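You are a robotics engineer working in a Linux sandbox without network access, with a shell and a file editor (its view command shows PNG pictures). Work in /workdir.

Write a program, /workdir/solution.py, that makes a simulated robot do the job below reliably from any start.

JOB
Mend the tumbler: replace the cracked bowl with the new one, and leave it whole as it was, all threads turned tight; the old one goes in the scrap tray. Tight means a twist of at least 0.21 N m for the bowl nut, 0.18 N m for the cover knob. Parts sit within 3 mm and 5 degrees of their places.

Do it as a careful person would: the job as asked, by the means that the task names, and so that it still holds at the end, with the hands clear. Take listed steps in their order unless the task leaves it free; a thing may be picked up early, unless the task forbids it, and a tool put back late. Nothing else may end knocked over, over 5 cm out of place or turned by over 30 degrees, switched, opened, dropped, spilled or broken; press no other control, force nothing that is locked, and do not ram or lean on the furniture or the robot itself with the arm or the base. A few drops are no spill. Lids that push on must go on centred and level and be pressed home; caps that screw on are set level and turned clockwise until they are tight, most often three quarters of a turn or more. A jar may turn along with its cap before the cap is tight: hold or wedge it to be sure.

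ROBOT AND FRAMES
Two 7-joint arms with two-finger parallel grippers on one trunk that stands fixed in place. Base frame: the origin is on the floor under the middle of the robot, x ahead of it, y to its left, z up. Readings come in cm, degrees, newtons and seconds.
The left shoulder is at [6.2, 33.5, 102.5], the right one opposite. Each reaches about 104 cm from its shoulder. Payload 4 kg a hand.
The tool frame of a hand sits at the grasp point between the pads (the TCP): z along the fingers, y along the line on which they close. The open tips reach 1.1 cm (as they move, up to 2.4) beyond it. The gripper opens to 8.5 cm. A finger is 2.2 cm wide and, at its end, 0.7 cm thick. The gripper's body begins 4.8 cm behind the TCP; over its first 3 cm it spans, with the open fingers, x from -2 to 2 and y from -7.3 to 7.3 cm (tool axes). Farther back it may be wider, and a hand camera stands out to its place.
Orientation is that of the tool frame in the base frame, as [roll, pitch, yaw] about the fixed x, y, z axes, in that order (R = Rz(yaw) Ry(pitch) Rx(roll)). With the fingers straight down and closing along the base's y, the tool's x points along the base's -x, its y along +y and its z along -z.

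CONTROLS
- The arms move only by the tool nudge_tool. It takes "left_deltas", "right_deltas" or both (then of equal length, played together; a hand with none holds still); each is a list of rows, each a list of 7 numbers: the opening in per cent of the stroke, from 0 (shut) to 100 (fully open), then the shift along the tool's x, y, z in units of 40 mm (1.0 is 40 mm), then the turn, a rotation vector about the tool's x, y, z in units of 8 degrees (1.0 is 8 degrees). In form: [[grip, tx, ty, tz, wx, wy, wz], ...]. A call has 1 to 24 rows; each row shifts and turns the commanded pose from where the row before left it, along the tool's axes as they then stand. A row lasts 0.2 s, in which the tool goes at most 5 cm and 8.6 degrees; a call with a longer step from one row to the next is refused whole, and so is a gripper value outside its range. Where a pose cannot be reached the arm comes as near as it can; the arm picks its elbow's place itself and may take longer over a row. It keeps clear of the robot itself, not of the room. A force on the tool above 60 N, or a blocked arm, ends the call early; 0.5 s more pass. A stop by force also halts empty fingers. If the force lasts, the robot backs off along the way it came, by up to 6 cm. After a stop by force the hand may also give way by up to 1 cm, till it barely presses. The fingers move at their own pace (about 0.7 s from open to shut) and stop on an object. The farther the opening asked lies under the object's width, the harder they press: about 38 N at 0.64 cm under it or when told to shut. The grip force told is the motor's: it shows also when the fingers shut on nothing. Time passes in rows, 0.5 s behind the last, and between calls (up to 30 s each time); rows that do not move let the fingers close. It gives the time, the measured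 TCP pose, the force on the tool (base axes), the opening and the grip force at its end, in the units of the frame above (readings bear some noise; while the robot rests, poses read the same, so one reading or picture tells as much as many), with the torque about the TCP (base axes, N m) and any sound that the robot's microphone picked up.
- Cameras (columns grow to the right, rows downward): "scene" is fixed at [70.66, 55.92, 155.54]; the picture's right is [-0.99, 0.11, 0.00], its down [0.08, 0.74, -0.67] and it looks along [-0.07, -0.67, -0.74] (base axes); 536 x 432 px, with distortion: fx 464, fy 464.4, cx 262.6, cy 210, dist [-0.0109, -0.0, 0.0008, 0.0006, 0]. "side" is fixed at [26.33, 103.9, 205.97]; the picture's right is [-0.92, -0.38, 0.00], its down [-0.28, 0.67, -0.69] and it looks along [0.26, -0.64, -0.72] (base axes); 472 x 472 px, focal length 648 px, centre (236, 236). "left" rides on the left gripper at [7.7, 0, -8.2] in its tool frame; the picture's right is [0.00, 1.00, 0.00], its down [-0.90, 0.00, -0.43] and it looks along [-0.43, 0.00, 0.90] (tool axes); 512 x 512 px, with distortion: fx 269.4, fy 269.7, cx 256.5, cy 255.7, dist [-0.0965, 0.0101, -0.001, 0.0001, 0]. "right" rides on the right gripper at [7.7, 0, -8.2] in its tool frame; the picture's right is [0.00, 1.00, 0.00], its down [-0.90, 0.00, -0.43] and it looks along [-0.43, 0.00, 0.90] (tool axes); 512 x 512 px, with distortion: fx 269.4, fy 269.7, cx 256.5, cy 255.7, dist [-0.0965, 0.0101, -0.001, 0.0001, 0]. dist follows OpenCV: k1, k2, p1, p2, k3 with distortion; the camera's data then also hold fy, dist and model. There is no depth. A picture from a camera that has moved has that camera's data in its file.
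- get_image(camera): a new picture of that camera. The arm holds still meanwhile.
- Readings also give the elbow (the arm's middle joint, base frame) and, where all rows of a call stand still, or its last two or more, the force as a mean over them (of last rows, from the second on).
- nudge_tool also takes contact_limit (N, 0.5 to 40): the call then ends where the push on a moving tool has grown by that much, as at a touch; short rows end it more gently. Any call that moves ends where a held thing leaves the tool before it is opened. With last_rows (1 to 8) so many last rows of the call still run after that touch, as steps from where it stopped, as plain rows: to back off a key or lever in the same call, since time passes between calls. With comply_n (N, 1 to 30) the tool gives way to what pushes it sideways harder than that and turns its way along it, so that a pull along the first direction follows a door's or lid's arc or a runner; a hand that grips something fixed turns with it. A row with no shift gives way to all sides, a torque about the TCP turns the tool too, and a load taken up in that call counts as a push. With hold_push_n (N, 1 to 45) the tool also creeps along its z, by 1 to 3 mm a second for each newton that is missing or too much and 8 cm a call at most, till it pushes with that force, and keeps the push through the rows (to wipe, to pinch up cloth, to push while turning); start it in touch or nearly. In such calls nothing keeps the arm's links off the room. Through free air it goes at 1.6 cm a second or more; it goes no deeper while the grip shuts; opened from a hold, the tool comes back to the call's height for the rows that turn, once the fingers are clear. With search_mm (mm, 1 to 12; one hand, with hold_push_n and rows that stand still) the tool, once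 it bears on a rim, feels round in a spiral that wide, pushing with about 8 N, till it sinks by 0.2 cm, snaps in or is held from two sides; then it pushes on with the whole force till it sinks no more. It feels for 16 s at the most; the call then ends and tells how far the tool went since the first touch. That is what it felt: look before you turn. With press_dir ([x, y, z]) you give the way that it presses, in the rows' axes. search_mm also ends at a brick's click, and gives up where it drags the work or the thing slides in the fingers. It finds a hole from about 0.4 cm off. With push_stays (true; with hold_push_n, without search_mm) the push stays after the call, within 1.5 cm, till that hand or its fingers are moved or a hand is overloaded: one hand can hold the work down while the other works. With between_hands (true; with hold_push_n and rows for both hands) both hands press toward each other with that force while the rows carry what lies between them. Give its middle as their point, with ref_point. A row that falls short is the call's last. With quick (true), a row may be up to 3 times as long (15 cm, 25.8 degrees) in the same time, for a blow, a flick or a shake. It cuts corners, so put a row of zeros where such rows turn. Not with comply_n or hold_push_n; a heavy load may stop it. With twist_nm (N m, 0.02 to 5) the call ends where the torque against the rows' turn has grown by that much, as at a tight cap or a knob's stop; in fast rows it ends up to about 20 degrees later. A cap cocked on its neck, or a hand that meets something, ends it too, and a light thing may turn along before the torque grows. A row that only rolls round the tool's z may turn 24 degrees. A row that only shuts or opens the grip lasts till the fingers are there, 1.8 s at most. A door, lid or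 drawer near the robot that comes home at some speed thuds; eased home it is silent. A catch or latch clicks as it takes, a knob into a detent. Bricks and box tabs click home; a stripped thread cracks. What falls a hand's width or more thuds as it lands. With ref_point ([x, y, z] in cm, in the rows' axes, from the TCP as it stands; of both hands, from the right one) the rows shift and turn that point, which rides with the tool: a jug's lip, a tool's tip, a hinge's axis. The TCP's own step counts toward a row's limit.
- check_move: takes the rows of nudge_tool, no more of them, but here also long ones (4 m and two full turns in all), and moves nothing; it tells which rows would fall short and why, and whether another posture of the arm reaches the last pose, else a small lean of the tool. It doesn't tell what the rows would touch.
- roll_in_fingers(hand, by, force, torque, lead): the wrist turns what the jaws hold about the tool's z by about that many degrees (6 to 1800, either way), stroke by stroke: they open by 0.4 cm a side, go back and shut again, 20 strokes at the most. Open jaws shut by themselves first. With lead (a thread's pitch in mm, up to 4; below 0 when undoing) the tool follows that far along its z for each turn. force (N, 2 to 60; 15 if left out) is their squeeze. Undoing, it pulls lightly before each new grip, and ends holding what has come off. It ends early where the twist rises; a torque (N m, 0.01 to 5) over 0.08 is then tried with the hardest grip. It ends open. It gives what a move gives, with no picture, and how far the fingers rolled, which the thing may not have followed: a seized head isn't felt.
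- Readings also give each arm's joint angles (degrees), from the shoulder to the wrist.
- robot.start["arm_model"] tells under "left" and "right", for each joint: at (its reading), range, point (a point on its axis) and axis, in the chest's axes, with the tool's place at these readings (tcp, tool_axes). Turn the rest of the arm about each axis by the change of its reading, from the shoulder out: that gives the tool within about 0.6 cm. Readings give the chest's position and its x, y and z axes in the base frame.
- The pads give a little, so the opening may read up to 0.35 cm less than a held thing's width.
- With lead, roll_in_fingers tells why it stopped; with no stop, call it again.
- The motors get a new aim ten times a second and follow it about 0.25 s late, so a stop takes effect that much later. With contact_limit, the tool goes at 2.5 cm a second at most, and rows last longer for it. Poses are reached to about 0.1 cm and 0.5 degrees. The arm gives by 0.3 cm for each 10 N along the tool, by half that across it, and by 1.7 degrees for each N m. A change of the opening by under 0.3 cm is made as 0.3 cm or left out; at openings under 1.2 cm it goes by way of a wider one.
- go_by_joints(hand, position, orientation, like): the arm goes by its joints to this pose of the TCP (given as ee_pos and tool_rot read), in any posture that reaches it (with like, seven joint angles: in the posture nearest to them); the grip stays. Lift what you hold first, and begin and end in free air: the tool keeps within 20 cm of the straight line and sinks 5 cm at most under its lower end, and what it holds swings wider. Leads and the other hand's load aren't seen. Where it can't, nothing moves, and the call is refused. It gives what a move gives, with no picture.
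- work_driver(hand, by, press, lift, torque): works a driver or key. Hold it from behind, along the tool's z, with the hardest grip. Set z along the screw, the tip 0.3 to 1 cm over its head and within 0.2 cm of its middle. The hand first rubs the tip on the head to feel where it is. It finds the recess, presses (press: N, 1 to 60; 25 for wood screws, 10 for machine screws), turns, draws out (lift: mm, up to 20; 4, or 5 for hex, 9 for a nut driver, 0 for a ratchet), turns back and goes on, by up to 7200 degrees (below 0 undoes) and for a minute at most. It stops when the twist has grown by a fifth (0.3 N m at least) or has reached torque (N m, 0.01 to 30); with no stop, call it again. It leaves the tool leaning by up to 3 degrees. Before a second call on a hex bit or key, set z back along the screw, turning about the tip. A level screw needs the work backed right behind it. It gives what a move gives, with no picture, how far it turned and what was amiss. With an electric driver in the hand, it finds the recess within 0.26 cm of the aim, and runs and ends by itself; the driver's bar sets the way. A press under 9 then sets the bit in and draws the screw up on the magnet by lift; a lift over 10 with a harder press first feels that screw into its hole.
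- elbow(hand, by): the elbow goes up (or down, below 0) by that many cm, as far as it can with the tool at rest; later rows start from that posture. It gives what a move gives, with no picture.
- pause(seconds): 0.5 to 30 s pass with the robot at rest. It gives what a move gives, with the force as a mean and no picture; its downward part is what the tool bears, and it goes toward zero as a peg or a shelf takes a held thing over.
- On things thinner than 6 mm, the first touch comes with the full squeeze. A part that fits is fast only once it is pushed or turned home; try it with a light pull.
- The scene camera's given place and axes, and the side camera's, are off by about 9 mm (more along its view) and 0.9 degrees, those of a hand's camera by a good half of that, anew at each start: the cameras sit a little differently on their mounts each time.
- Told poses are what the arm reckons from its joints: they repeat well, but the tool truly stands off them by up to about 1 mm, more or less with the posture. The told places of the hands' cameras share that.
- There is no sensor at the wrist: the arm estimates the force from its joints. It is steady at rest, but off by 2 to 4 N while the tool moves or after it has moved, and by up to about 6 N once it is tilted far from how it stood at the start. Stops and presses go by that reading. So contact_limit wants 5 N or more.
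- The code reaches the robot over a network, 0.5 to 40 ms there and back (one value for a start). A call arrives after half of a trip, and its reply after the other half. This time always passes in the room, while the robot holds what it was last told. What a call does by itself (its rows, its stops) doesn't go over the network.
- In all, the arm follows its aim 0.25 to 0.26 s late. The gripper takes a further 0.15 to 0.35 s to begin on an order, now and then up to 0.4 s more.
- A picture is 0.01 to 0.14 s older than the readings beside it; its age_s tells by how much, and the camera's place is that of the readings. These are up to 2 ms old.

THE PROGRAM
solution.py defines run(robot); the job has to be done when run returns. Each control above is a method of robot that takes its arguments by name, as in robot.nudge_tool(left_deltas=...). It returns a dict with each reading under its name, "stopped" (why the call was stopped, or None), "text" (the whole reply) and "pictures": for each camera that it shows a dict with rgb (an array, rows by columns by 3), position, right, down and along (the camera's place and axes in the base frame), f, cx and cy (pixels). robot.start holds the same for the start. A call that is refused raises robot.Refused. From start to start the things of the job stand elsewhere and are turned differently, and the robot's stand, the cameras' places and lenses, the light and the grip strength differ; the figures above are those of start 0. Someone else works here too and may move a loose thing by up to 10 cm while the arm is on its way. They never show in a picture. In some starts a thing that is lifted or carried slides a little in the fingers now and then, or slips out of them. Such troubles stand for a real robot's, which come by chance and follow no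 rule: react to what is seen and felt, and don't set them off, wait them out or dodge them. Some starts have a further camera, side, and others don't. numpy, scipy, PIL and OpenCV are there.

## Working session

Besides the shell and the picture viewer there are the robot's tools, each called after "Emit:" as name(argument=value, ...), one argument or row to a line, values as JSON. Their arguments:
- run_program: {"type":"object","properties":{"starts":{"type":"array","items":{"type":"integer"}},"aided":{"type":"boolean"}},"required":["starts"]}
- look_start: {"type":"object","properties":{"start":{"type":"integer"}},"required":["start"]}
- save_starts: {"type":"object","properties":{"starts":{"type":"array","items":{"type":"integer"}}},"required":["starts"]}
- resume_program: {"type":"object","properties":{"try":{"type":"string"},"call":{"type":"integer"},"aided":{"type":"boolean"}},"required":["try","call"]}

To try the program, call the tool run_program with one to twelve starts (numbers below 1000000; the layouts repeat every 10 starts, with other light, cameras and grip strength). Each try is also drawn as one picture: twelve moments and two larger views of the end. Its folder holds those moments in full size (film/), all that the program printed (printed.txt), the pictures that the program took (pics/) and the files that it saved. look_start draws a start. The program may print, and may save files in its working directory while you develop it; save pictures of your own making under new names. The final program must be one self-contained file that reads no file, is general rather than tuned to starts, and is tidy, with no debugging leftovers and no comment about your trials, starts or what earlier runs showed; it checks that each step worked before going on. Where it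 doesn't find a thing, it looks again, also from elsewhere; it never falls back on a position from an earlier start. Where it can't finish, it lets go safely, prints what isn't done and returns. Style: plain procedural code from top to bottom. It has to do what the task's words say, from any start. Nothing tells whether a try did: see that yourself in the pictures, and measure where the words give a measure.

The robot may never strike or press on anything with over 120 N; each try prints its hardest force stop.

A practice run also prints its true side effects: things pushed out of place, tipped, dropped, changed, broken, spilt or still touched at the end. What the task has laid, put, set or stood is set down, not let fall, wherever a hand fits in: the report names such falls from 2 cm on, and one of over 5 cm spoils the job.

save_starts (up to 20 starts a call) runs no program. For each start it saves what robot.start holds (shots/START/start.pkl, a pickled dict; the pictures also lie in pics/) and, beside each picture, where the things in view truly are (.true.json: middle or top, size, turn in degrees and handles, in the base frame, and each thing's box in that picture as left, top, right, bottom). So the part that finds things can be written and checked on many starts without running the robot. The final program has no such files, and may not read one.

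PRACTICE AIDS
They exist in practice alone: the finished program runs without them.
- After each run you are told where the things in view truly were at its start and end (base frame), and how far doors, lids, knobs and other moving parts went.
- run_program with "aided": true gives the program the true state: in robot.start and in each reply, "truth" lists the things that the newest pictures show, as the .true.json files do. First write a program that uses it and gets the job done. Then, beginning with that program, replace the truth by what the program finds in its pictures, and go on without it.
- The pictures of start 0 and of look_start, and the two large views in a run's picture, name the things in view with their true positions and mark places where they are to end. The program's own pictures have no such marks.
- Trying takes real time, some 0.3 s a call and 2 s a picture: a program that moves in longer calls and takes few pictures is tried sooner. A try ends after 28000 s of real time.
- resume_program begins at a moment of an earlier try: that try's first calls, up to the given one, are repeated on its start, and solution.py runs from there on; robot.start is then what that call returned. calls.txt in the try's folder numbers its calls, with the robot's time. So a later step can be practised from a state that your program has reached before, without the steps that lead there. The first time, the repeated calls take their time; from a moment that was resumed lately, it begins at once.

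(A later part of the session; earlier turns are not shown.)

View /workdir/v/a.png

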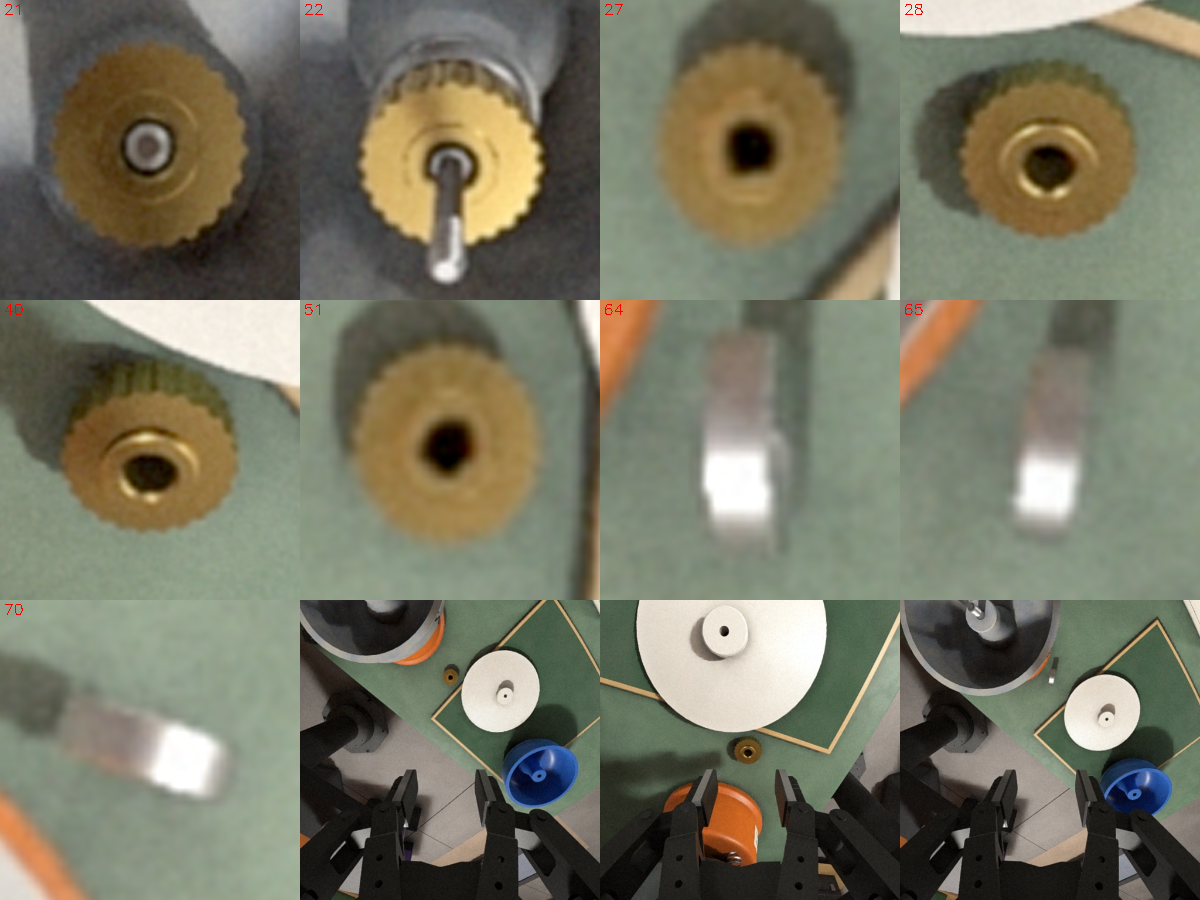

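```bash
cd /workdir && cat dev/p1_head.py dev/p2_vision.py
```

```text
"""Mend the tumbler with the right hand: strip it, swap the bowl, and build it up again.

Lengths are in cm and angles in degrees. The place of a part is the middle of its underside.
"""
from itertools import chain
from types import SimpleNamespace

import cv2
import numpy as np
from scipy.optimize import least_squares
from scipy.spatial.transform import Rotation

UP = np.array([0.0, 0.0, 1.0])

# The arm: its wrist must stay between ARM_FOLDED and ARM_SPAN from the shoulder.
SHOULDER = np.array([6.2, -33.5, 102.5])
ARM_FOLDED, ARM_SPAN = 27.5, 72.5
HAND_LENGTH = 31.0
FINGERTIP = 2.3
OPEN, AJAR, SHUT = 55, 45, 20
EXACTLY = 0.13
# Balls that enclose the open hand, its camera and the camera's sight of the fingertips:
# x, y, z in the tool frame, and radius.
HAND_BALLS = np.array([[0, 2.9, 1.2, 1.1], [0, -2.9, 1.2, 1.1], [0, 4.6, -3.5, 2.2], [0, -4.6, -3.5, 2.2],
                       [0, 0, -9, 4.5], [0, 0, -18, 5.5], [0, 0, -27, 5.5],
                       [7.7, 0, -8.2, 3.0], [3.6, 0, -4.6, 1.3]])
# The tilts of the hand that takes a part to tip it over, that lays it down tipped, and that reaches into a bowl.
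TIP_FROM, TIP_TO, BOWL_TILT = -12, 65, 18

# Where the right hand stands to see the whole bench and where it rests (point, tilt, joint angles),
# and where the left one waits and watches the tray (point, orientation).
SURVEY = np.array([42.0, -27.0, 124.0]), 40, [10, -20, 0, 99, 0, 60, 0]
REST = np.array([60.0, -27.0, 112.0]), 20, [7, 20, 0, 80, 0, 60, 0]
WATCH = np.array([38.0, 36.0, 114.0]), [180, 32, 145]

# The bench and the tumbler. Heights other than the table's own count from the table.
TABLE_HEIGHT = 74.0
BOARD_TOP = 0.9
TRAY_SIDE, TRAY_FLOOR, TRAY_TOP = 21.0, 0.4, 2.6
RIM_TOP, ROD_TOP = 16.8, 20.6
CARD_BEHIND = 19.0
THREAD_LENGTH = 0.48
THREAD_PITCH = 0.075
STROKE = 300.0

# rings: circles to look for (radius, height on the camera's side, height on the far side);
# seat: height of its place on the tumbler; grip: height of the pads on it; tilt: lean of the
# hand that takes it; headroom: how high it is carried over the rod; twist: the least twist at
# which it is tight, in N m.
BOWL = dict(rings=[(7.8, 7.0, 7.0), (7.1, 7.0, 7.0), (1.55, 5.65, 5.65), (0.45, 5.65, 5.65)],
            height=7.0, seat=9.5, grip=4.5, tilt=25, headroom=2.2)
SMALL = dict(grip=1.15, tilt=0, headroom=1.1)
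PARTS = {
    'base': dict(rings=[(5.6, 9.5, 9.5)], seat=0.0, colour='grey'),
    'old bowl': dict(BOWL, colour='grey'),
    'new bowl': dict(BOWL, colour='blue'),
    'washer': dict(SMALL, rings=[(1.48, 0.9, 0.9), (0.52, 0.9, 0.9)], height=0.9, seat=15.1, colour='grey'),
    'nut': dict(SMALL, rings=[(1.47, 1.38, 1.38), (0.45, 1.38, 1.38)], height=1.4, seat=16.0, colour='brass',
                twist=0.21),
    'cover': dict(rings=[(7.8, 0.85, 0.85), (0.33, 3.6, 3.6)], height=3.6, seat=15.9, grip=3.7, tilt=8,
                  headroom=1.1, colour='grey'),
    'knob': dict(SMALL, rings=[(1.48, 0.4, 1.6), (1.48, 1.6, 1.6)], lobes=0.114, height=1.75, seat=19.5,
                 colour='grey', twist=0.18),
}
ASSEMBLY = ['new bowl', 'washer', 'nut', 'cover', 'knob']

# A pose is a place, the lean of the part's axis towards x and y, and the turn of its lobes.
# These say how far a fit may take each of the six from its guess.
AT_KNOWN_HEIGHT = np.array([5, 5, 0.002, 0.0002, 0.0002, 1])
AT_ANY_HEIGHT = np.array([5, 5, 2, 0.0002, 0.0002, 1])
AT_ANY_LEAN = np.array([5, 5, 2, 0.3, 0.3, 1])

# The part of the bench that is mapped.
CELL = 0.2
BENCH = np.stack(np.meshgrid(np.arange(38, 104, CELL), np.arange(-92, 46, CELL), indexing='ij'), -1)

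job = SimpleNamespace()


class Setback(Exception):
    """A step went wrong and has to be begun again."""


def radius(name):
    return PARTS[name]['rings'][0][0]


def is_small(name):
    return radius(name) < 2


def whereabouts():
    """The places of all the parts whose places are known."""
    return {**{name: job.axis + PARTS[name]['seat'] * UP for name in job.stack[1:]}, **job.places}


def bowl_round(place):
    """The name of the bowl that this place lies in, or None."""
    return next((name for name, bowl in whereabouts().items()
                 if 'bowl' in name and 2 < apart(place, bowl) < 6 and abs(place[2] - bowl[2] - 1) < 2.5), None)


def at_height(point, z):
    return np.array([point[0], point[1], z])


def apart(a, b):
    """Level distance between points."""
    return np.linalg.norm(a[..., :2] - b[..., :2], axis=-1)


# ---------------------------------------------------------------- pictures

def view_of(picture):
    return dict(rgb=cv2.GaussianBlur(picture['rgb'].astype(np.float32), (0, 0), 0.7),
                at=np.array(picture['position'], float),
                axes=np.column_stack([picture['right'], picture['down'], picture['along']]),
                focal=np.array([picture['f'], picture.get('fy', picture['f'])]),
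                centre=np.array([picture['cx'], picture['cy']]),
                dist=picture.get('dist', np.zeros(5)))


def mounted(view, mount):
    """The view of the right hand's camera, if that sits on the hand as mount says."""
    tcp, tool, _ = view['hand']
    return dict(view, at=tcp + tool @ mount[:3], axes=tool @ Rotation.from_rotvec(mount[3:]).as_matrix())


def look(camera='right'):
    view = view_of(job.robot.get_image(camera=camera)['pictures'][camera])
    if camera == 'right':
        view = mounted(dict(view, hand=(*tool_pose(), job.reading['right_width'])), job.mount)
    return view


def project(view, points):
    local = (points - view['at']) @ view['axes']
    depth = np.maximum(local[..., 2], 1e-3)
    x, y = local[..., 0] / depth, local[..., 1] / depth
    k1, k2, p1, p2, k3 = view['dist']
    r2 = np.minimum(x * x + y * y, 4.0)
    gain = 1 + r2 * (k1 + r2 * (k2 + r2 * k3))
    bent = np.stack([x * gain + 2 * p1 * x * y + p2 * (r2 + 2 * x * x),
                     y * gain + p1 * (r2 + 2 * y * y) + 2 * p2 * x * y], -1)
    return bent * view['focal'] + view['centre']


def sample(view, pixels):
    """Colours at a table of pixel positions."""
    return cv2.remap(view['rgb'], pixels.astype(np.float32), None, cv2.INTER_LINEAR,
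                     borderMode=cv2.BORDER_REPLICATE)


def in_sight(view, points):
    """Which points lie inside the picture and are not hidden by the camera's own gripper."""
    pixels = project(view, points)
    seen = np.all((pixels > 3) & (pixels < np.array(view['rgb'].shape[1::-1]) - 4), -1)
    if 'hand' in view:
        tcp, tool, width = view['hand']
        eye = (view['at'] - tcp) @ tool
        rays = (points - view['at']) @ tool
        for x, end in ((2.0, -2.0), (1.1, 2.4), (0.0, 2.4), (-1.1, 2.4), (-2.0, -2.0)):
            share = (x - eye[0]) / np.minimum(rays[..., 0], -1e-6)
            out = np.abs(eye[1] + share * rays[..., 1]) - width / 2
            z = eye[2] + share * rays[..., 2]
            finger = (z < end) & (out > -0.1) & (out < 1.2 + 0.9 * (2.4 - z))
            seen &= (share > 1) | ~(finger | (z < -3.2))
    return seen


def colour_map(view, z):
    """Masks by colour of the bench as it would look from above if all of it stood at height z."""
    points = np.dstack([BENCH, np.full(BENCH.shape[:2], z)])
    seen = in_sight(view, points)
    smooth = cv2.GaussianBlur(sample(view, project(view, points)), (0, 0), 0.7)
    red, green, blue = np.moveaxis(np.log(smooth + 12), -1, 0)
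    warmth, greenness = red - blue, green - (red + blue) / 2
    muted = np.abs(warmth - 0.03) < 0.3
    masks = dict(green=muted & (greenness > 0.07), grey=muted & (greenness <= 0.07), blue=warmth < -0.45,
                 red=(red - green > 0.55) & (green - blue < 0.35), brass=(warmth > 0.33) & (red - green < 0.4))
    return dict({colour: mask & seen for colour, mask in masks.items()},
                warmth=warmth, greenness=greenness, picture=smooth, seen=seen)


def mean_within(values, region, weights=1.0):
    """For each point of the bench, the mean of the values in this region round it."""
    return cv2.filter2D(values.astype(np.float32), -1, (weights * region / region.sum()).astype(np.float32),
                        borderType=cv2.BORDER_CONSTANT)


def circles(view, name, lowest, highest):
    """Places between two heights where the picture has circles of the part's size and colour, best first.

    On the map of the lowest height, a part that stands higher only looks larger.
    """
    rim, eye = PARTS[name]['rings'][0][2], view['at']
    plane = lowest + rim
    colours = colour_map(view, plane)
    down, across = np.gradient(colours['picture'], axis=(0, 1))
    edges = np.sum((down + 1j * across) ** 2, -1) / (np.sum(down ** 2 + across ** 2, -1) + 20) * colours['seen']
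    step = CELL / max(radius(name), 3) * 1.3
    scales = np.exp(np.arange(0, max(np.log((eye[2] - plane) / max(eye[2] - highest - rim, 9)), 0) + step / 2, step))
    scores = []
    for scale in scales:
        steps = CELL / scale * np.arange(-int(scale * radius(name) / CELL) - 3, int(scale * radius(name) / CELL) + 4)
        spokes = steps[:, None] + 1j * steps
        rings = np.any([np.abs(np.abs(spokes) - size) < 0.14 for size, _, far in PARTS[name]['rings'] if far == rim], 0)
        roundness = sum(mean_within(part(edges), rings, part(np.exp(2j * np.angle(spokes)))) for part in (np.real, np.imag))
        scores.append(roundness * mean_within(colours[PARTS[name]['colour']], np.abs(spokes) < radius(name)))
    score, scale = np.max(scores, 0), scales[np.argmax(scores, 0)]
    found = []
    while len(found) < 6 and score.max() > 0.12:
        cell = np.unravel_index(np.argmax(score), score.shape)
        found.append(eye + (at_height(BENCH[cell], plane) - eye) / scale[cell] - rim * UP)
        score[apart(BENCH, BENCH[cell]) < 2] = 0
    return found


def bars(view, name):
    """Poses of a small part that may lie on its side: short bars of its colour with green all round."""
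    colours = colour_map(view, job.table + 2)
    own = colours[PARTS[name]['colour']]
    steps = CELL * np.arange(-16, 17)
    out = np.hypot(steps[:, None], steps)
    surround = (out > 2.3) & (out < 3.2)
    score = mean_within(own, out < 1.6) - 2 * mean_within(own, surround)
    score *= mean_within(colours['green'], surround) > 0.55
    while score.max() > 0.24:
        cell = np.unravel_index(np.argmax(score), score.shape)
        points = BENCH[own & (apart(BENCH, BENCH[cell]) < 2.1)]
        across = np.linalg.eigh(np.cov(points.T))[1][:, 0]
        yield np.r_[points.mean(0), job.table + BOARD_TOP * (job.board[cell] > -1.5), np.pi / 2 * across, 0]
        score[apart(BENCH, BENCH[cell]) < 3] = 0


def distance_inside(mask):
    return CELL * cv2.distanceTransform(mask.astype(np.uint8), cv2.DIST_L2, 5)


def find_board(colours):
    """For each point of the bench, how far it lies inside the parts board: the greenest large field."""
    plain = colours['green'] & (colours['warmth'] < np.median(colours['warmth'][colours['green']]) + 0.12)
    count, labels = cv2.connectedComponents((distance_inside(plain) > 1.5).astype(np.uint8))
    fields = [labels == label for label in range(1, count) if 150 < CELL ** 2 * np.sum(labels == label) < 900]
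    board = np.zeros(plain.shape, np.uint8)
    if fields:
        field = max(fields, key=lambda mask: colours['greenness'][mask].mean())
        middle, sides, turn = cv2.minAreaRect(cv2.findNonZero(field.astype(np.uint8)))
        corners = cv2.boxPoints((middle, tuple(side + 2 * 2.5 / CELL for side in sides), turn))
        cv2.fillConvexPoly(board, np.round(corners).astype(np.int32), 1)
    return distance_inside(board) - distance_inside(1 - board)


def find_tray(view):
    """The middle of the red tray's floor, or None. What hides a part of the tray counts neither way."""
    masks = colour_map(view, job.table + TRAY_TOP - 0.5)
    steps = CELL * np.arange(-75, 76)
    x, y = np.meshgrid(steps, steps, indexing='ij')
    best, place = 0.3, None
    for turn in np.radians(np.arange(0, 90, 6)):
        out = np.maximum(np.abs(x * np.cos(turn) + y * np.sin(turn)), np.abs(y * np.cos(turn) - x * np.sin(turn)))
        score = mean_within(1.0 * masks['red'] - masks['green'], out < TRAY_SIDE / 2)
        if score.max() > best:
            best = score.max()
            place = at_height(BENCH[np.unravel_index(np.argmax(score), score.shape)], job.table + TRAY_FLOOR)
    return place


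# ---------------------------------------------------------------- fitting a part's circles to a picture

def upright(place):
    return np.r_[place, 0.0, 0.0, 0.0]


def axes_of(pose):
    return Rotation.from_rotvec([-pose[4], pose[3], 0]).as_matrix()


def lean_of(pose):
    return np.degrees(np.hypot(*pose[3:5]))


def ring_points(view, name, pose):
    """Points round each circle of the part as this view shows it."""
    frame = axes_of(pose)
    eye = (view['at'] - pose[:3]) @ frame
    rings = []
    for size, near, far in PARTS[name]['rings']:
        angle = np.linspace(0, 2 * np.pi, int(45 * np.sqrt(size)), endpoint=False)
        spokes = np.column_stack([np.cos(angle), np.sin(angle)])
        length = size + PARTS[name].get('lobes', 0) * np.cos(6 * angle - pose[5])
        height = far + (near - far) * np.clip((spokes @ eye[:2] - size) * 2 + 0.5, 0, 1)
        rings.append(pose[:3] + np.column_stack([spokes * length[:, None], height]) @ frame.T)
    return rings


def outline(view, name, pose):
    """The points of the part's circles, their outward directions in the picture, and which are in sight."""
    rings = ring_points(view, name, pose)
    along = np.vstack([project(view, np.roll(ring, -1, 0)) - project(view, np.roll(ring, 1, 0)) for ring in rings])
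    normals = np.column_stack([-along[:, 1], along[:, 0]]) / (np.linalg.norm(along, axis=1)[:, None] + 1e-9)
    points = np.vstack(rings)
    return points, normals, in_sight(view, points)


def contrast(view, pixels, step):
    return np.linalg.norm(sample(view, pixels + step) - sample(view, pixels - step), axis=-1)


def edge_likeness(view, pixels, normals):
    """Near 1 where the picture has an edge that lies across the normal."""
    across, along = contrast(view, pixels, normals), contrast(view, pixels, normals[:, ::-1] * [1, -1])
    return (across - along) / (across + along + 5)


def support(view, name, pose):
    """How much of the part's outline the picture bears out, from 0 to 1."""
    points, normals, seen = outline(view, name, pose)
    likeness = edge_likeness(view, project(view, points)[None], normals)[0]
    return np.sum(seen & (likeness > 0.3)) / max(seen.sum(), 0.4 * len(seen))


def scan(view, name, pose, span):
    """The pose, shifted by up to span each way, whose outline best meets the edges in the picture."""
    step = 1.2 * np.linalg.norm(view['at'] - pose[:3]) / view['focal'][0]
    steps = np.linspace(-span, span, 2 * min(int(span / step), 25) + 3)
    shifts = np.stack(np.meshgrid(steps, steps, [0.0]), -1).reshape(-1, 3)
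    best, found = -np.inf, pose
    for phase in np.arange(6) * np.pi / 3 if 'lobes' in PARTS[name] else [0.0]:
        points, normals, seen = outline(view, name, np.r_[pose[:5], phase])
        score = edge_likeness(view, project(view, points + shifts[:, None]), normals) @ seen
        if score.max() > best:
            best, found = score.max(), np.r_[pose[:3] + shifts[np.argmax(score)], pose[3:5], phase]
    return found


def nearest_edges(view, name, pose, reach):
    """The strongest edge within reach pixels of each outline point: its pixel, normal and weight."""
    points, normals, seen = outline(view, name, pose)
    steps = np.arange(-reach - 0.5, reach + 0.6, 0.5)
    pixels = project(view, points)
    slope = contrast(view, pixels[:, None] + steps[:, None] * normals[:, None], 0.7 * normals[:, None])
    peak = np.argmax(slope[:, 1:-1], 1) + 1
    before, top, after = (slope[np.arange(len(peak)), peak + k] for k in (-1, 0, 1))
    offset = steps[peak] + 0.25 * np.clip((before - after) / np.minimum(before - 2 * top + after, -1e-6), -1, 1)
    edges = pixels + offset[:, None] * normals
    crisp = (top >= np.maximum(before, after)) & (edge_likeness(view, edges[None], normals)[0] > 0.25)
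    return edges, normals, (seen & crisp) * top / (top + 8)


def misfit(view, name, pose, edges, bloom=0.0):
    pixels, normals, weights = edges
    points = np.vstack(ring_points(view, name, pose))
    return weights * (np.sum((project(view, points) - pixels) * normals, 1) + bloom)


def fit(views, name, guesses, leeway, reaches=(3, 1.5)):
    """The one pose that best suits the edges in all the views, given a guess for each view."""
    first = pose = guesses[0]
    for reach in reaches:
        edges = [nearest_edges(view, name, guess, reach) for view, guess in zip(views, guesses)]
        pose = least_squares(
            lambda p: np.concatenate([misfit(v, name, p, e) for v, e in zip(views, edges)]
                                     + [0.3 * (p - first) / leeway]),
            pose, loss='cauchy', f_scale=reach / 4, x_scale=np.minimum(leeway, 1), max_nfev=25).x
        guesses = [pose] * len(views)
    return pose


def match(view, name, guess, span, leeway=AT_KNOWN_HEIGHT, least=0.55):
    """The pose of the part if the view shows it within span of this pose, else None."""
    pose = fit([view], name, [scan(view, name, guess, span)], leeway)
    return pose if support(view, name, pose) > least else None


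def leanings(view, name, pose):
    """For a large part, the poses that the view suggests if it may lean far from this one, whichever way."""
    for lean in () if is_small(name) else ([0, 0], [0.45, 0], [-0.45, 0], [0, 0.45], [0, -0.45]):
        guess = np.r_[pose[:3], pose[3:5] + lean, 0]
        guess[:3] += PARTS[name]['rings'][0][2] * (axes_of(pose) - axes_of(guess))[:, 2]
        yield fit([view], name, [guess], AT_ANY_LEAN, reaches=(30, 20, 10, 5, 3, 1.5))


def mistaken(view, name, pose):
    """Whether what was taken for this part is something else.

    That may be a picture on the instruction card, a bowl for the cover, or another part's middle for a small part.
    """
    if pose[0] > job.axis[0] + CARD_BEHIND:
        return True
    ray = pose[:3] + PARTS[name]['rings'][0][2] * UP - view['at']
    for part, place in whereabouts().items():
        middle = place + PARTS[part]['rings'][-1][2] * UP
        aside = np.linalg.norm(np.cross(middle - view['at'], ray / np.linalg.norm(ray)))
        if part != name and is_small(name) and aside < 1.5:
            return True
        if name == 'cover' and part == 'old bowl' and aside < 4:
            return match(view, part, upright(place), 1.0, AT_ANY_HEIGHT, least=0.69) is not None
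    return False


def best_of(views, name, poses, least):
    """Of these poses, the first that the views bear out clearly, or else the best that they bear out enough."""
    found = None
    for pose in poses:
        borne = 0 if pose is None else min(support(view, name, pose) for view in views)
        if borne > least:
            least, found = borne, pose
        if borne > 0.9:
            break
    return found


def freedom(name):
    return AT_ANY_HEIGHT if is_small(name) else AT_ANY_LEAN


def sight(view, name, expected, lowest, highest):
    """The pose of the part: where it is expected, or else anywhere in the view between these heights."""
    def poses():
        guesses = [upright(place) for place in circles(view, name, lowest, highest)]
        for guess in guesses:
            yield match(view, name, guess, 0.5, AT_ANY_HEIGHT, least=0.68)
        for guess in guesses[:4] if lowest < highest else []:
            yield from leanings(view, name, guess)

    def credible(pose):
        return pose is not None and lowest - 2 < pose[2] < highest + 2 and not mistaken(view, name, pose)

    pose = match(view, name, upright(expected), 0.7, AT_ANY_HEIGHT)
    if not credible(pose):
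        pose = best_of([view], name, filter(credible, poses()), least=0.68)
    if pose is None and is_small(name):
        pose = next(filter(credible, bars(view, name)), None)
    return pose


def shows_hole(view, pose):
    """Whether the knob, seen from above, has its dark hole uppermost."""
    spokes = np.array([[np.cos(angle), np.sin(angle), 0] for angle in np.arange(12) * np.pi / 6])
    middle, rim = (np.median(sample(view, project(view, pose[:3] + 1.8 * UP + size * spokes)[None])) for size in (0.12, 0.5))
    return middle < 0.6 * rim


def triangulate(above, aslant, name, seen):
    """The pose of a part that was seen from above, with its height and lean from a second view, or None."""
    def confirmed(first):
        second = match(aslant, name, first, 1.0)
        return None if second is None else fit([above, aslant], name, [first, second], freedom(name))

    return best_of([above, aslant], name, map(confirmed, chain([seen], leanings(above, name, seen))), least=0.5)


def calibrate(views, place):
    """Where the camera truly sits on the hand, and where the cover is, from views of it all round."""
    told = np.r_[job.mount, place, 0.3]
    leeway = np.array([0.5, 0.5, 0.8, 0.009, 0.009, 0.009, 5, 5, 0.02, 0.3])
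    values = told
    for reach in (30, 12, 4, 2):
        edges = [nearest_edges(mounted(view, values[:6]), 'cover', upright(values[6:9]), reach) for view in views]
        values = least_squares(
            lambda p: np.concatenate([misfit(mounted(v, p[:6]), 'cover', upright(p[6:9]), e, bloom=p[9])
                                      for v, e in zip(views, edges)] + [0.3 * (p - told) / leeway]),
            values, loss='cauchy', f_scale=max(0.5, reach / 8), x_scale=np.minimum(leeway, 1), max_nfev=40).x
    return values[:6], values[6:9]
```

```bash
cd /workdir && cat dev/p3_motion.py
```

```text
# ---------------------------------------------------------------- moving the hand

def orientation(angles):
    return Rotation.from_euler('xyz', angles, degrees=True).as_matrix()


def tool_pose():
    return np.array(job.reading['right_ee_pos'], float), orientation(job.reading['right_tool_rot'])


def bearing(point):
    return np.degrees(np.arctan2(point[1] - SHOULDER[1], point[0] - SHOULDER[0]))


def facing(point, tilt=0.0, turn=0.0):
    """Tool axes for work at this point: fingers down, leaning out by tilt, the camera on the far side."""
    return orientation([180, -tilt, bearing(point) + turn])


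def wrist_distance(tcp, tool):
    return np.linalg.norm(tcp - HAND_LENGTH * tool[:, 2] - SHOULDER)


def spare_reach(tcp, tool):
    return ARM_SPAN - wrist_distance(tcp, tool)


def rows_between(start, old, point, tool, pace):
    """Steps (shift and turn, in the tool's axes) along the straight line from one pose to another."""
    turn = Rotation.from_matrix(old.T @ tool).as_rotvec(degrees=True)
    count = max(1, int(np.ceil(max(np.linalg.norm(point - start) / pace, np.linalg.norm(turn) / 8))))
    return [np.r_[(point - start) / count @ old @ Rotation.from_rotvec(turn * i / count, degrees=True).as_matrix(),
                  turn / count] for i in range(count)]


def as_deltas(steps, opening):
    return [[opening, *(step / [4, 4, 4, 8, 8, 8]).tolist()] for step in steps]


def play(steps, **limits):
    """Runs the steps and tells whether they ran to their end. A part that leaves the fingers is a setback."""
    for first in range(0, len(steps), 24):
        rows = steps[first:first + 24]
        job.reading = job.robot.nudge_tool(right_deltas=as_deltas(rows, job.opening), **limits)
        tcp, tool = job.aim
        for row in rows:
            tcp, tool = tcp + tool @ row[:3], tool @ Rotation.from_rotvec(row[3:], degrees=True).as_matrix()
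        job.aim = tool_pose() if job.reading['stopped'] else (tcp, tool)
        if job.held and job.reading['right_width'] < 2.4:
            job.fallen, job.held = job.held, None
            job.lost_at = at_height(tool_pose()[0], job.table)
            raise Setback(f'the {job.fallen} slipped out of the fingers')
        if job.reading['stopped']:
            return False
    return True


def set_opening(opening):
    if opening != job.opening:
        job.opening = opening
        play([np.zeros(6)])


def move(point, tool, pace=3.0, **limits):
    """Rows count from the pose last commanded, which is kept in job.aim."""
    return play(rows_between(*job.aim, point, tool, pace), **limits)


def is_near(pose, point, tool, within):
    return (np.linalg.norm(pose[0] - point) < within
            and Rotation.from_matrix(pose[1].T @ tool).magnitude() < within / 8)


def go(point, tool, within=0.5):
    """Moves through free air, and corrects till the hand is that near."""
    for _ in range(4):
        if not is_near(job.aim, point, tool, 0.02) and not move(point, tool):
            raise Setback('the hand met something on its way')
        if is_near(tool_pose(), point, tool, within):
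            return
        job.aim = tool_pose()
    if not is_near(tool_pose(), point, tool, within + 0.3):
        raise Setback('the arm fell short of its aim')


def along(point, axis, z):
    """The point at this height on the line through a point along an axis."""
    return point + axis * (z - point[2]) / axis[2]


def feel_to(z, pace=0.25, force=6, axis=UP):
    """Moves the TCP gently up or down to this height. Tells whether it got there without a touch."""
    tcp, tool = job.aim
    return move(along(tcp, axis, z), tool, pace, contact_limit=force) and abs(tool_pose()[0][2] - z) < 0.35


def turn_towards(direction, point):
    """How many degrees this direction lies anticlockwise of the one from the shoulder to the point."""
    return (np.degrees(np.arctan2(direction[1], direction[0])) - bearing(point) + 180) % 360 - 180


def hand_turn():
    """How many degrees the hand stands anticlockwise of its middle position."""
    tcp, tool = job.aim
    return turn_towards(tool[:, 0], tcp)


def roll_to(turn, follow_thread=False, **limits):
    """Rolls the upright hand to this turn, rising or sinking with the thread if asked to."""
    angle = hand_turn() - turn
    count = max(1, int(np.ceil(abs(angle) / 23.5)))
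    sink = follow_thread * THREAD_PITCH * angle / 360
    return play([np.array([0, 0, sink, 0, 0, angle]) / count] * count, **limits)


def cruise_height(over_tumbler):
    """The height of the TCP at which the hand and its load clear the tumbler, or else the things on the bench.

    A part that has slipped may have come to rest on top of them.
    """
    if job.held:
        hang = PARTS[job.held]['headroom'] - (tool_pose()[1] @ job.hold)[2]
    else:
        hang = FINGERTIP + 1.3 + (PARTS[job.fallen]['height'] if job.fallen else 0)
    return job.table + hang + (ROD_TOP if over_tumbler else BOARD_TOP + BOWL['height'] + 0.5)


def by_tumbler(points):
    return apart(points, job.axis) < 17


def travel(point, tool, within=0.5):
    """Takes the hand to this point, or as near above it as is safe, passing over whatever stands between."""
    start, old = job.aim
    safe = cruise_height(by_tumbler(start))
    if start[2] < safe - 0.3 and not by_tumbler(start):
        go(at_height(start, safe), old)
    elif start[2] < safe - 0.3 and not feel_to(safe, pace=0.5, force=12):
        raise Setback('the hand caught on something as it rose')
    if abs(turn_towards(tool[:, 0], point) - hand_turn()) > 155:
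        roll_to(0)
        old = job.aim[1]
    start, high = job.aim[0], cruise_height(True)
    end = at_height(point, max(point[2], cruise_height(by_tumbler(point))))
    shares = np.linspace(0, 1, 50)
    crossing = shares[by_tumbler(start + shares[:, None] * (end - start))]
    turn = Rotation.from_matrix(old.T @ tool).as_rotvec()
    for share in crossing[[0, -1]] if len(crossing) else []:
        via = start + share * (end - start)
        if via[2] < high - 0.3:
            axes = old @ Rotation.from_rotvec(share * turn).as_matrix()
            via[2] = high
            while spare_reach(via, axes) < 0:
                via -= 0.01 * at_height(via - SHOULDER, 0)
            go(via, axes, within=1.0)
    go(end, tool, within)


def cell_of(points):
    cells = np.round((points[..., :2] - BENCH[0, 0]) / CELL).astype(int)
    return tuple(np.clip(cells, 0, np.array(BENCH.shape[:2]) - 1).T)


def gaps(tcp, tool, name):
    """The gaps between the open hand and the things that stand about, other than this part."""
    balls = tcp + HAND_BALLS[:, :3] @ tool.T
    things = [(job.axis, radius('cover'), RIM_TOP), (job.axis, 1.6, ROD_TOP + 0.6), *job.obstacles,
              *((place, radius(other), PARTS[other]['height']) for other, place in job.places.items() if other != name)]
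    offsets = [(apart(balls, place) - size, balls[:, 2] - place[2] - height) for place, size, height in things]
    if tcp[2] - FINGERTIP < job.table + BOARD_TOP:
        offsets.append((-job.board[cell_of(balls)], balls[:, 2] - job.table - BOARD_TOP))
    return np.linalg.norm(np.maximum(offsets, 0), axis=1) - HAND_BALLS[:, 3]


def grasp_point(name, place, tool, axis=UP):
    """Where the TCP stands when the pads are on the part and their corners clear of what it lies on."""
    return place + max(PARTS[name]['grip'], 0.2 + np.abs(axis @ tool) @ [1.1, 0, 0.9]) * axis - 1.4 * tool[:, 2]


def approach(name, pose):
    """The tilt and the tool axes with which the hand best gets at the part; unusual ones only where needed."""
    frame, usual, turns = axes_of(pose), PARTS[name]['tilt'], range(-135, 136, 15)
    if is_small(name) and bowl_round(pose):
        turn = turn_towards(pose[:3] - whereabouts()[bowl_round(pose)], pose)
        return BOWL_TILT, facing(pose, BOWL_TILT, np.clip(turn, -160, 160))
    if lean_of(pose) > 80:
        frame, usual = np.eye(3), TIP_FROM
        if lean_of(pose) < 100:
            turns = [(turn_towards(pose[3:5], pose) + 90) % 180 - 90]

    def merit(angles):
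        tool = frame @ facing(pose, *angles)
        tcp = grasp_point(name, pose[:3], tool, frame[:, 2])
        reach = spare_reach(at_height(tcp, max(tcp[2], cruise_height(by_tumbler(tcp)))), tool)
        room = gaps(tcp, tool, name)
        return (3 * min(reach, 0) + np.minimum(room - 0.1, 0).sum() + 0.1 * np.minimum(room - 1, 0).sum()
                - 0.03 * abs(angles[0] - usual) - 0.0005 * abs(angles[1]))

    tilt, turn = max(((PARTS[name]['tilt'] + more, turn) for more in (-24, -12, 0, 12, 24, 36) for turn in turns),
                     key=merit)
    return tilt, frame @ facing(pose, tilt, turn)


def other_side():
    """The turn of the hand for looking: it changes with each new attempt at a step."""
    return (0, 40, -40, 80, -80)[job.attempt % 5]


def look_down(point, tilt=0, height=0.0):
    """A view with the camera right above this point, from as low as is safe or from this height."""
    for lean in range(tilt, 46, 5):
        tool = facing(point, lean, other_side())
        tcp = point - tool @ job.mount[:3]
        tcp[2] = max(height, cruise_height(by_tumbler(tcp) or by_tumbler(point)))
        if spare_reach(tcp, tool) > 0:
            break
    travel(tcp, tool)
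    return look()


# ---------------------------------------------------------------- looking round

def swing_to(point, tilt, joints):
    """Goes by the joints, which also puts the arm back in a good posture."""
    job.reading = job.robot.go_by_joints(hand='right', position=point.tolist(), orientation=[180, -tilt, 0], like=joints)
    job.aim = tool_pose()


def withdraw():
    """Takes the empty hand up and back to where it rests; by the joints, if the arm is cramped."""
    set_opening(OPEN)
    try:
        travel(REST[0], orientation([180, -REST[1], 0]))
    except Setback:
        if tool_pose()[0][2] < cruise_height(by_tumbler(tool_pose()[0])) - 1:
            raise
        swing_to(*REST)


def survey():
    """A view of the whole bench. The hand must be high and clear."""
    swing_to(SURVEY[0] + [0, other_side() / 10, 0], *SURVEY[1:])
    view = look()
    swing_to(*REST)
    return view


def bench_levels():
    return job.table, job.table + BOARD_TOP


def map_bench():
    """Notes where the new bowl, the tray and the board are, and how much bare room lies round each point."""
    withdraw()
    view = survey()
    if job.board is None or 'new bowl' in job.places:
        seen = sight(view, 'new bowl', job.places.get('new bowl', job.axis), *bench_levels())
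        if seen is not None:
            job.places['new bowl'] = at_height(seen, job.table + BOARD_TOP)
    job.tray = find_tray(view)
    colours = colour_map(view, job.table + BOARD_TOP)
    if job.board is None:
        job.board = find_board(colours)
    behind_bowl = distance_inside(~colours['blue']) < 0.8
    bare = colours['green'] | behind_bowl | (np.abs(job.board) < 1.8)
    job.room = distance_inside(cv2.medianBlur(bare.astype(np.uint8), 5))


def free_spot(name, taken=(), tilts=None):
    """The best place on the bench to lay this part, away from the taken places (each with its radius).

    The hand has room there at each of these tilts.
    """
    size = radius(name)
    taken = [*taken, *(obstacle[:2] for obstacle in job.obstacles),
             *((place, radius(other)) for other, place in job.places.items() if other != name)]
    level = np.maximum(job.board - min(size, 3.0) - 1, -job.board - size - 0.5)
    best, spot = -np.inf, None
    for cell in map(tuple, 5 * np.argwhere(np.minimum(job.room - size, level)[::5, ::5] > 0)):
        place = at_height(BENCH[cell], job.table + BOARD_TOP * (job.board[cell] > 0))
        tools = [facing(place, tilt) for tilt in tilts or [PARTS[name]['tilt']]]
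        tcp = grasp_point(name, place, tools[0])
        reach = spare_reach(tcp + 10 * UP, tools[0])
        if reach < 0 or wrist_distance(tcp + 10 * UP, tools[-1]) < ARM_FOLDED:
            continue
        margin = min(job.room[cell] - size, level[cell], apart(place, job.axis) - 17,
                     job.room[cell_of(tcp + tools[0] @ job.mount[:3])] - 2,
                     *(gaps(grasp_point(name, place, tool), tool, name).min() for tool in tools),
                     *(apart(place, other) - max(size, 4) - other_size for other, other_size in taken))
        merit = (min(margin, 1.5) + 0.3 * min(margin, 3) + 0.08 * min(reach, 11) + 0.15 * min(job.room[cell], 9)
                 + 0.5 * (job.board[cell] > 0) - 0.015 * apart(place, job.axis))
        if margin > 0 and merit > best:
            best, spot = merit, place
    if spot is None:
        raise Setback(f'there is no room to lay the {name} down')
    return spot


def choose_spot(name):
    """Where this part goes when it comes off. While a part is missing, the old bowl may hold it and stays near."""
    if name == 'old bowl' and {'nut', 'washer'} <= whereabouts().keys():
        if job.tray is None:
            raise Setback('the scrap tray is not to be seen')
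        return job.tray
    if name == 'knob' and 'cover' in job.stack and 'old bowl' in job.stack:
        return free_spot(name, [(free_spot('cover'), radius('cover') + 1)])
    return free_spot(name)


def examine(name, place):
    """The pose of the part if it lies about here, from close views; the hand is then ready to take it."""
    for _ in range(3):
        above = look_down(place, PARTS[name]['tilt'])
        seen = sight(above, name, place, job.table, job.table + ROD_TOP)
        if seen is None:
            return None
        place = seen[:3] if seen[2] > job.table + 2 else at_height(seen, np.clip(seen[2], *bench_levels()))
        if apart(seen, above['at']) < 1.5:
            break
    else:
        return None
    if lean_of(seen) > 80:
        return seen
    upside_down = name == 'knob' and shows_hole(above, seen)
    if not (is_small(name) and bowl_round(seen)):
        _, tool = approach(name, np.r_[place, seen[3:]])
        tcp = grasp_point(name, place, tool, axes_of(seen)[:, 2])
        travel(tcp, tool)
        if is_small(name) and job.aim[0][2] > tcp[2] + 4:
            feel_to(tcp[2] + 4, pace=0.5)
        seen = triangulate(above, look(), name, seen)
    return np.r_[seen[:3] + 0.25 * UP, np.pi, 0, 0] if upside_down and seen is not None else seen


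def locate(name):
    """The pose of a part that is off the rod. Looks where it was last known to be, and then all over the bench."""
    set_opening(OPEN)
    last = job.places.get(name, job.lost_at)
    pose = examine(name, last)
    stands = [np.array([x, y, job.table]) for x in (60, 74) for y in (-62, -40, -18, 6)]
    for stand in [last, *sorted(stands, key=lambda point: apart(point, last))]:
        if pose is None:
            view = look_down(stand - [7, 0, 0], tilt=25, height=job.table + 26)
            seen = sight(view, name, last, job.table, job.table + ROD_TOP)
            pose = None if seen is None else examine(name, seen[:3])
    if pose is None:
        raise Setback(f'the {name} is nowhere to be seen')
    if name in job.places:
        job.places[name] = pose[:3]
    return pose


def find_rod():
    """Looks down on the tumbler and notes where it stands. Gives the view, and its top large part if that shows."""
    set_opening(OPEN)
    marker = [part for part in job.stack if not is_small(part)][-1]
    level = job.table + PARTS[marker]['seat']
    for _ in range(3):
        above = look_down(job.axis)
        seen = sight(above, marker, at_height(job.axis, level), level, level)
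        if seen is None or abs(seen[2] - level) > 1:
            return above, None
        shift = apart(seen, job.axis)
        if marker == 'base' or shift > 0.25:
            job.axis = at_height(seen, job.table)
        if shift < 1:
            break
    return above, marker


def on_rod(name):
    """The pose of the part if it is on the rod, else None. A large part would hide the one below it."""
    above, showing = find_rod()
    seat = job.table + PARTS[name]['seat']
    seen = match(above, name, upright(at_height(job.axis, seat)), 0.5, AT_ANY_HEIGHT)
    if seen is None or not (is_small(name) or showing in (name, None)):
        return None
    travel(job.axis, facing(job.axis, PARTS[name]['tilt'] if job.fallen else 0, other_side()))
    pose = triangulate(above, look(), name, seen)
    return pose if pose is not None and pose[2] > seat - 0.3 and lean_of(pose) < 4.5 else None


# ---------------------------------------------------------------- taking, carrying and laying down

def shut_on(name):
    set_opening(SHUT)
    if not 2.6 < job.reading['right_width'] < 3.4:
        set_opening(OPEN)
        raise Setback(f'the fingers did not close on the {name}')


def reach_round(name, place, tool, axis=UP):
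    """Brings the open fingers down round the part. Where they meet something, they keep away from it next time."""
    tcp = grasp_point(name, place, tool, axis)
    if apart(tool_pose()[0], tcp) > 2 or Rotation.from_matrix(tool.T @ job.aim[1]).magnitude() > 0.3:
        travel(tcp, tool)
    set_opening(AJAR if is_small(name) and bowl_round(place) else OPEN)
    go(along(tcp, axis, job.aim[0][2]), tool, within=EXACTLY)
    feel_to(tcp[2], pace=0.45, force=7, axis=axis)
    if tool_pose()[0][2] > tcp[2] + 0.4:
        job.obstacles += [(tool_pose()[0] + tool @ [0, side, FINGERTIP], 0.3, 0) for side in (-2.7, 2.7)]
        raise Setback(f'the fingers met something above the {name}')


def take_hold(name, place):
    """Notes that the fingers now hold the part, which has this place."""
    tcp, tool = tool_pose()
    job.held, job.hold = name, (place - tcp) @ tool * [1, 0, 1]
    job.fallen, job.obstacles = None, []
    job.places.pop(name, None)
    job.stack = [part for part in job.stack if part != name]


def held_place():
    tcp, tool = tool_pose()
    return tcp + tool @ job.hold


def seen_hold():
    """The place of the held part in the tool's axes, as the camera sees it; far off if it does not."""
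    tcp, tool = tool_pose()
    leeway = AT_KNOWN_HEIGHT if is_small(job.held) else AT_ANY_LEAN
    pose = match(look(), job.held, upright(held_place()), 0.5, leeway)
    return np.full(3, 99.0) if pose is None else (pose[:3] - tcp) @ tool


def carry_to(point, within=0.5):
    """Carries the held part to above this point, keeping it upright."""
    tool = facing(point, job.tilt)
    travel(point - tool @ job.hold, tool, within)


def lower_onto(level, beyond=0.7):
    """Lowers the held part till it bears on something. Gives how far above the expected level that is."""
    above = np.inf
    while True:
        before = above
        feel_to(tool_pose()[0][2] + level - beyond - held_place()[2])
        above = held_place()[2] - level
        if above < 0.45 or before - above < 0.3:
            return above


def let_go():
    job.held = None
    set_opening(OPEN)


def lay_down():
    """Sets the held part down at its spot on the bench."""
    name = job.held
    carry_to(job.spot)
    if name == 'old bowl':
        tray = find_tray(look('left'))
        if tray is not None and apart(tray, job.spot) > 3.5:
            job.spot = job.tray = tray
            carry_to(job.spot)
    feel_to(tool_pose()[0][2] + job.spot[2] + 1.5 - held_place()[2], pace=0.5)
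    if lower_onto(job.spot[2], beyond=BOARD_TOP + 0.7) > 1.5:
        job.obstacles.append((job.spot, 4, 0))
        job.spot = free_spot(name)
        raise Setback(f'something lies where the {name} was to go')
    job.places[name] = at_height(job.spot, np.clip(held_place()[2], job.table, job.table + BOARD_TOP))
    let_go()
```

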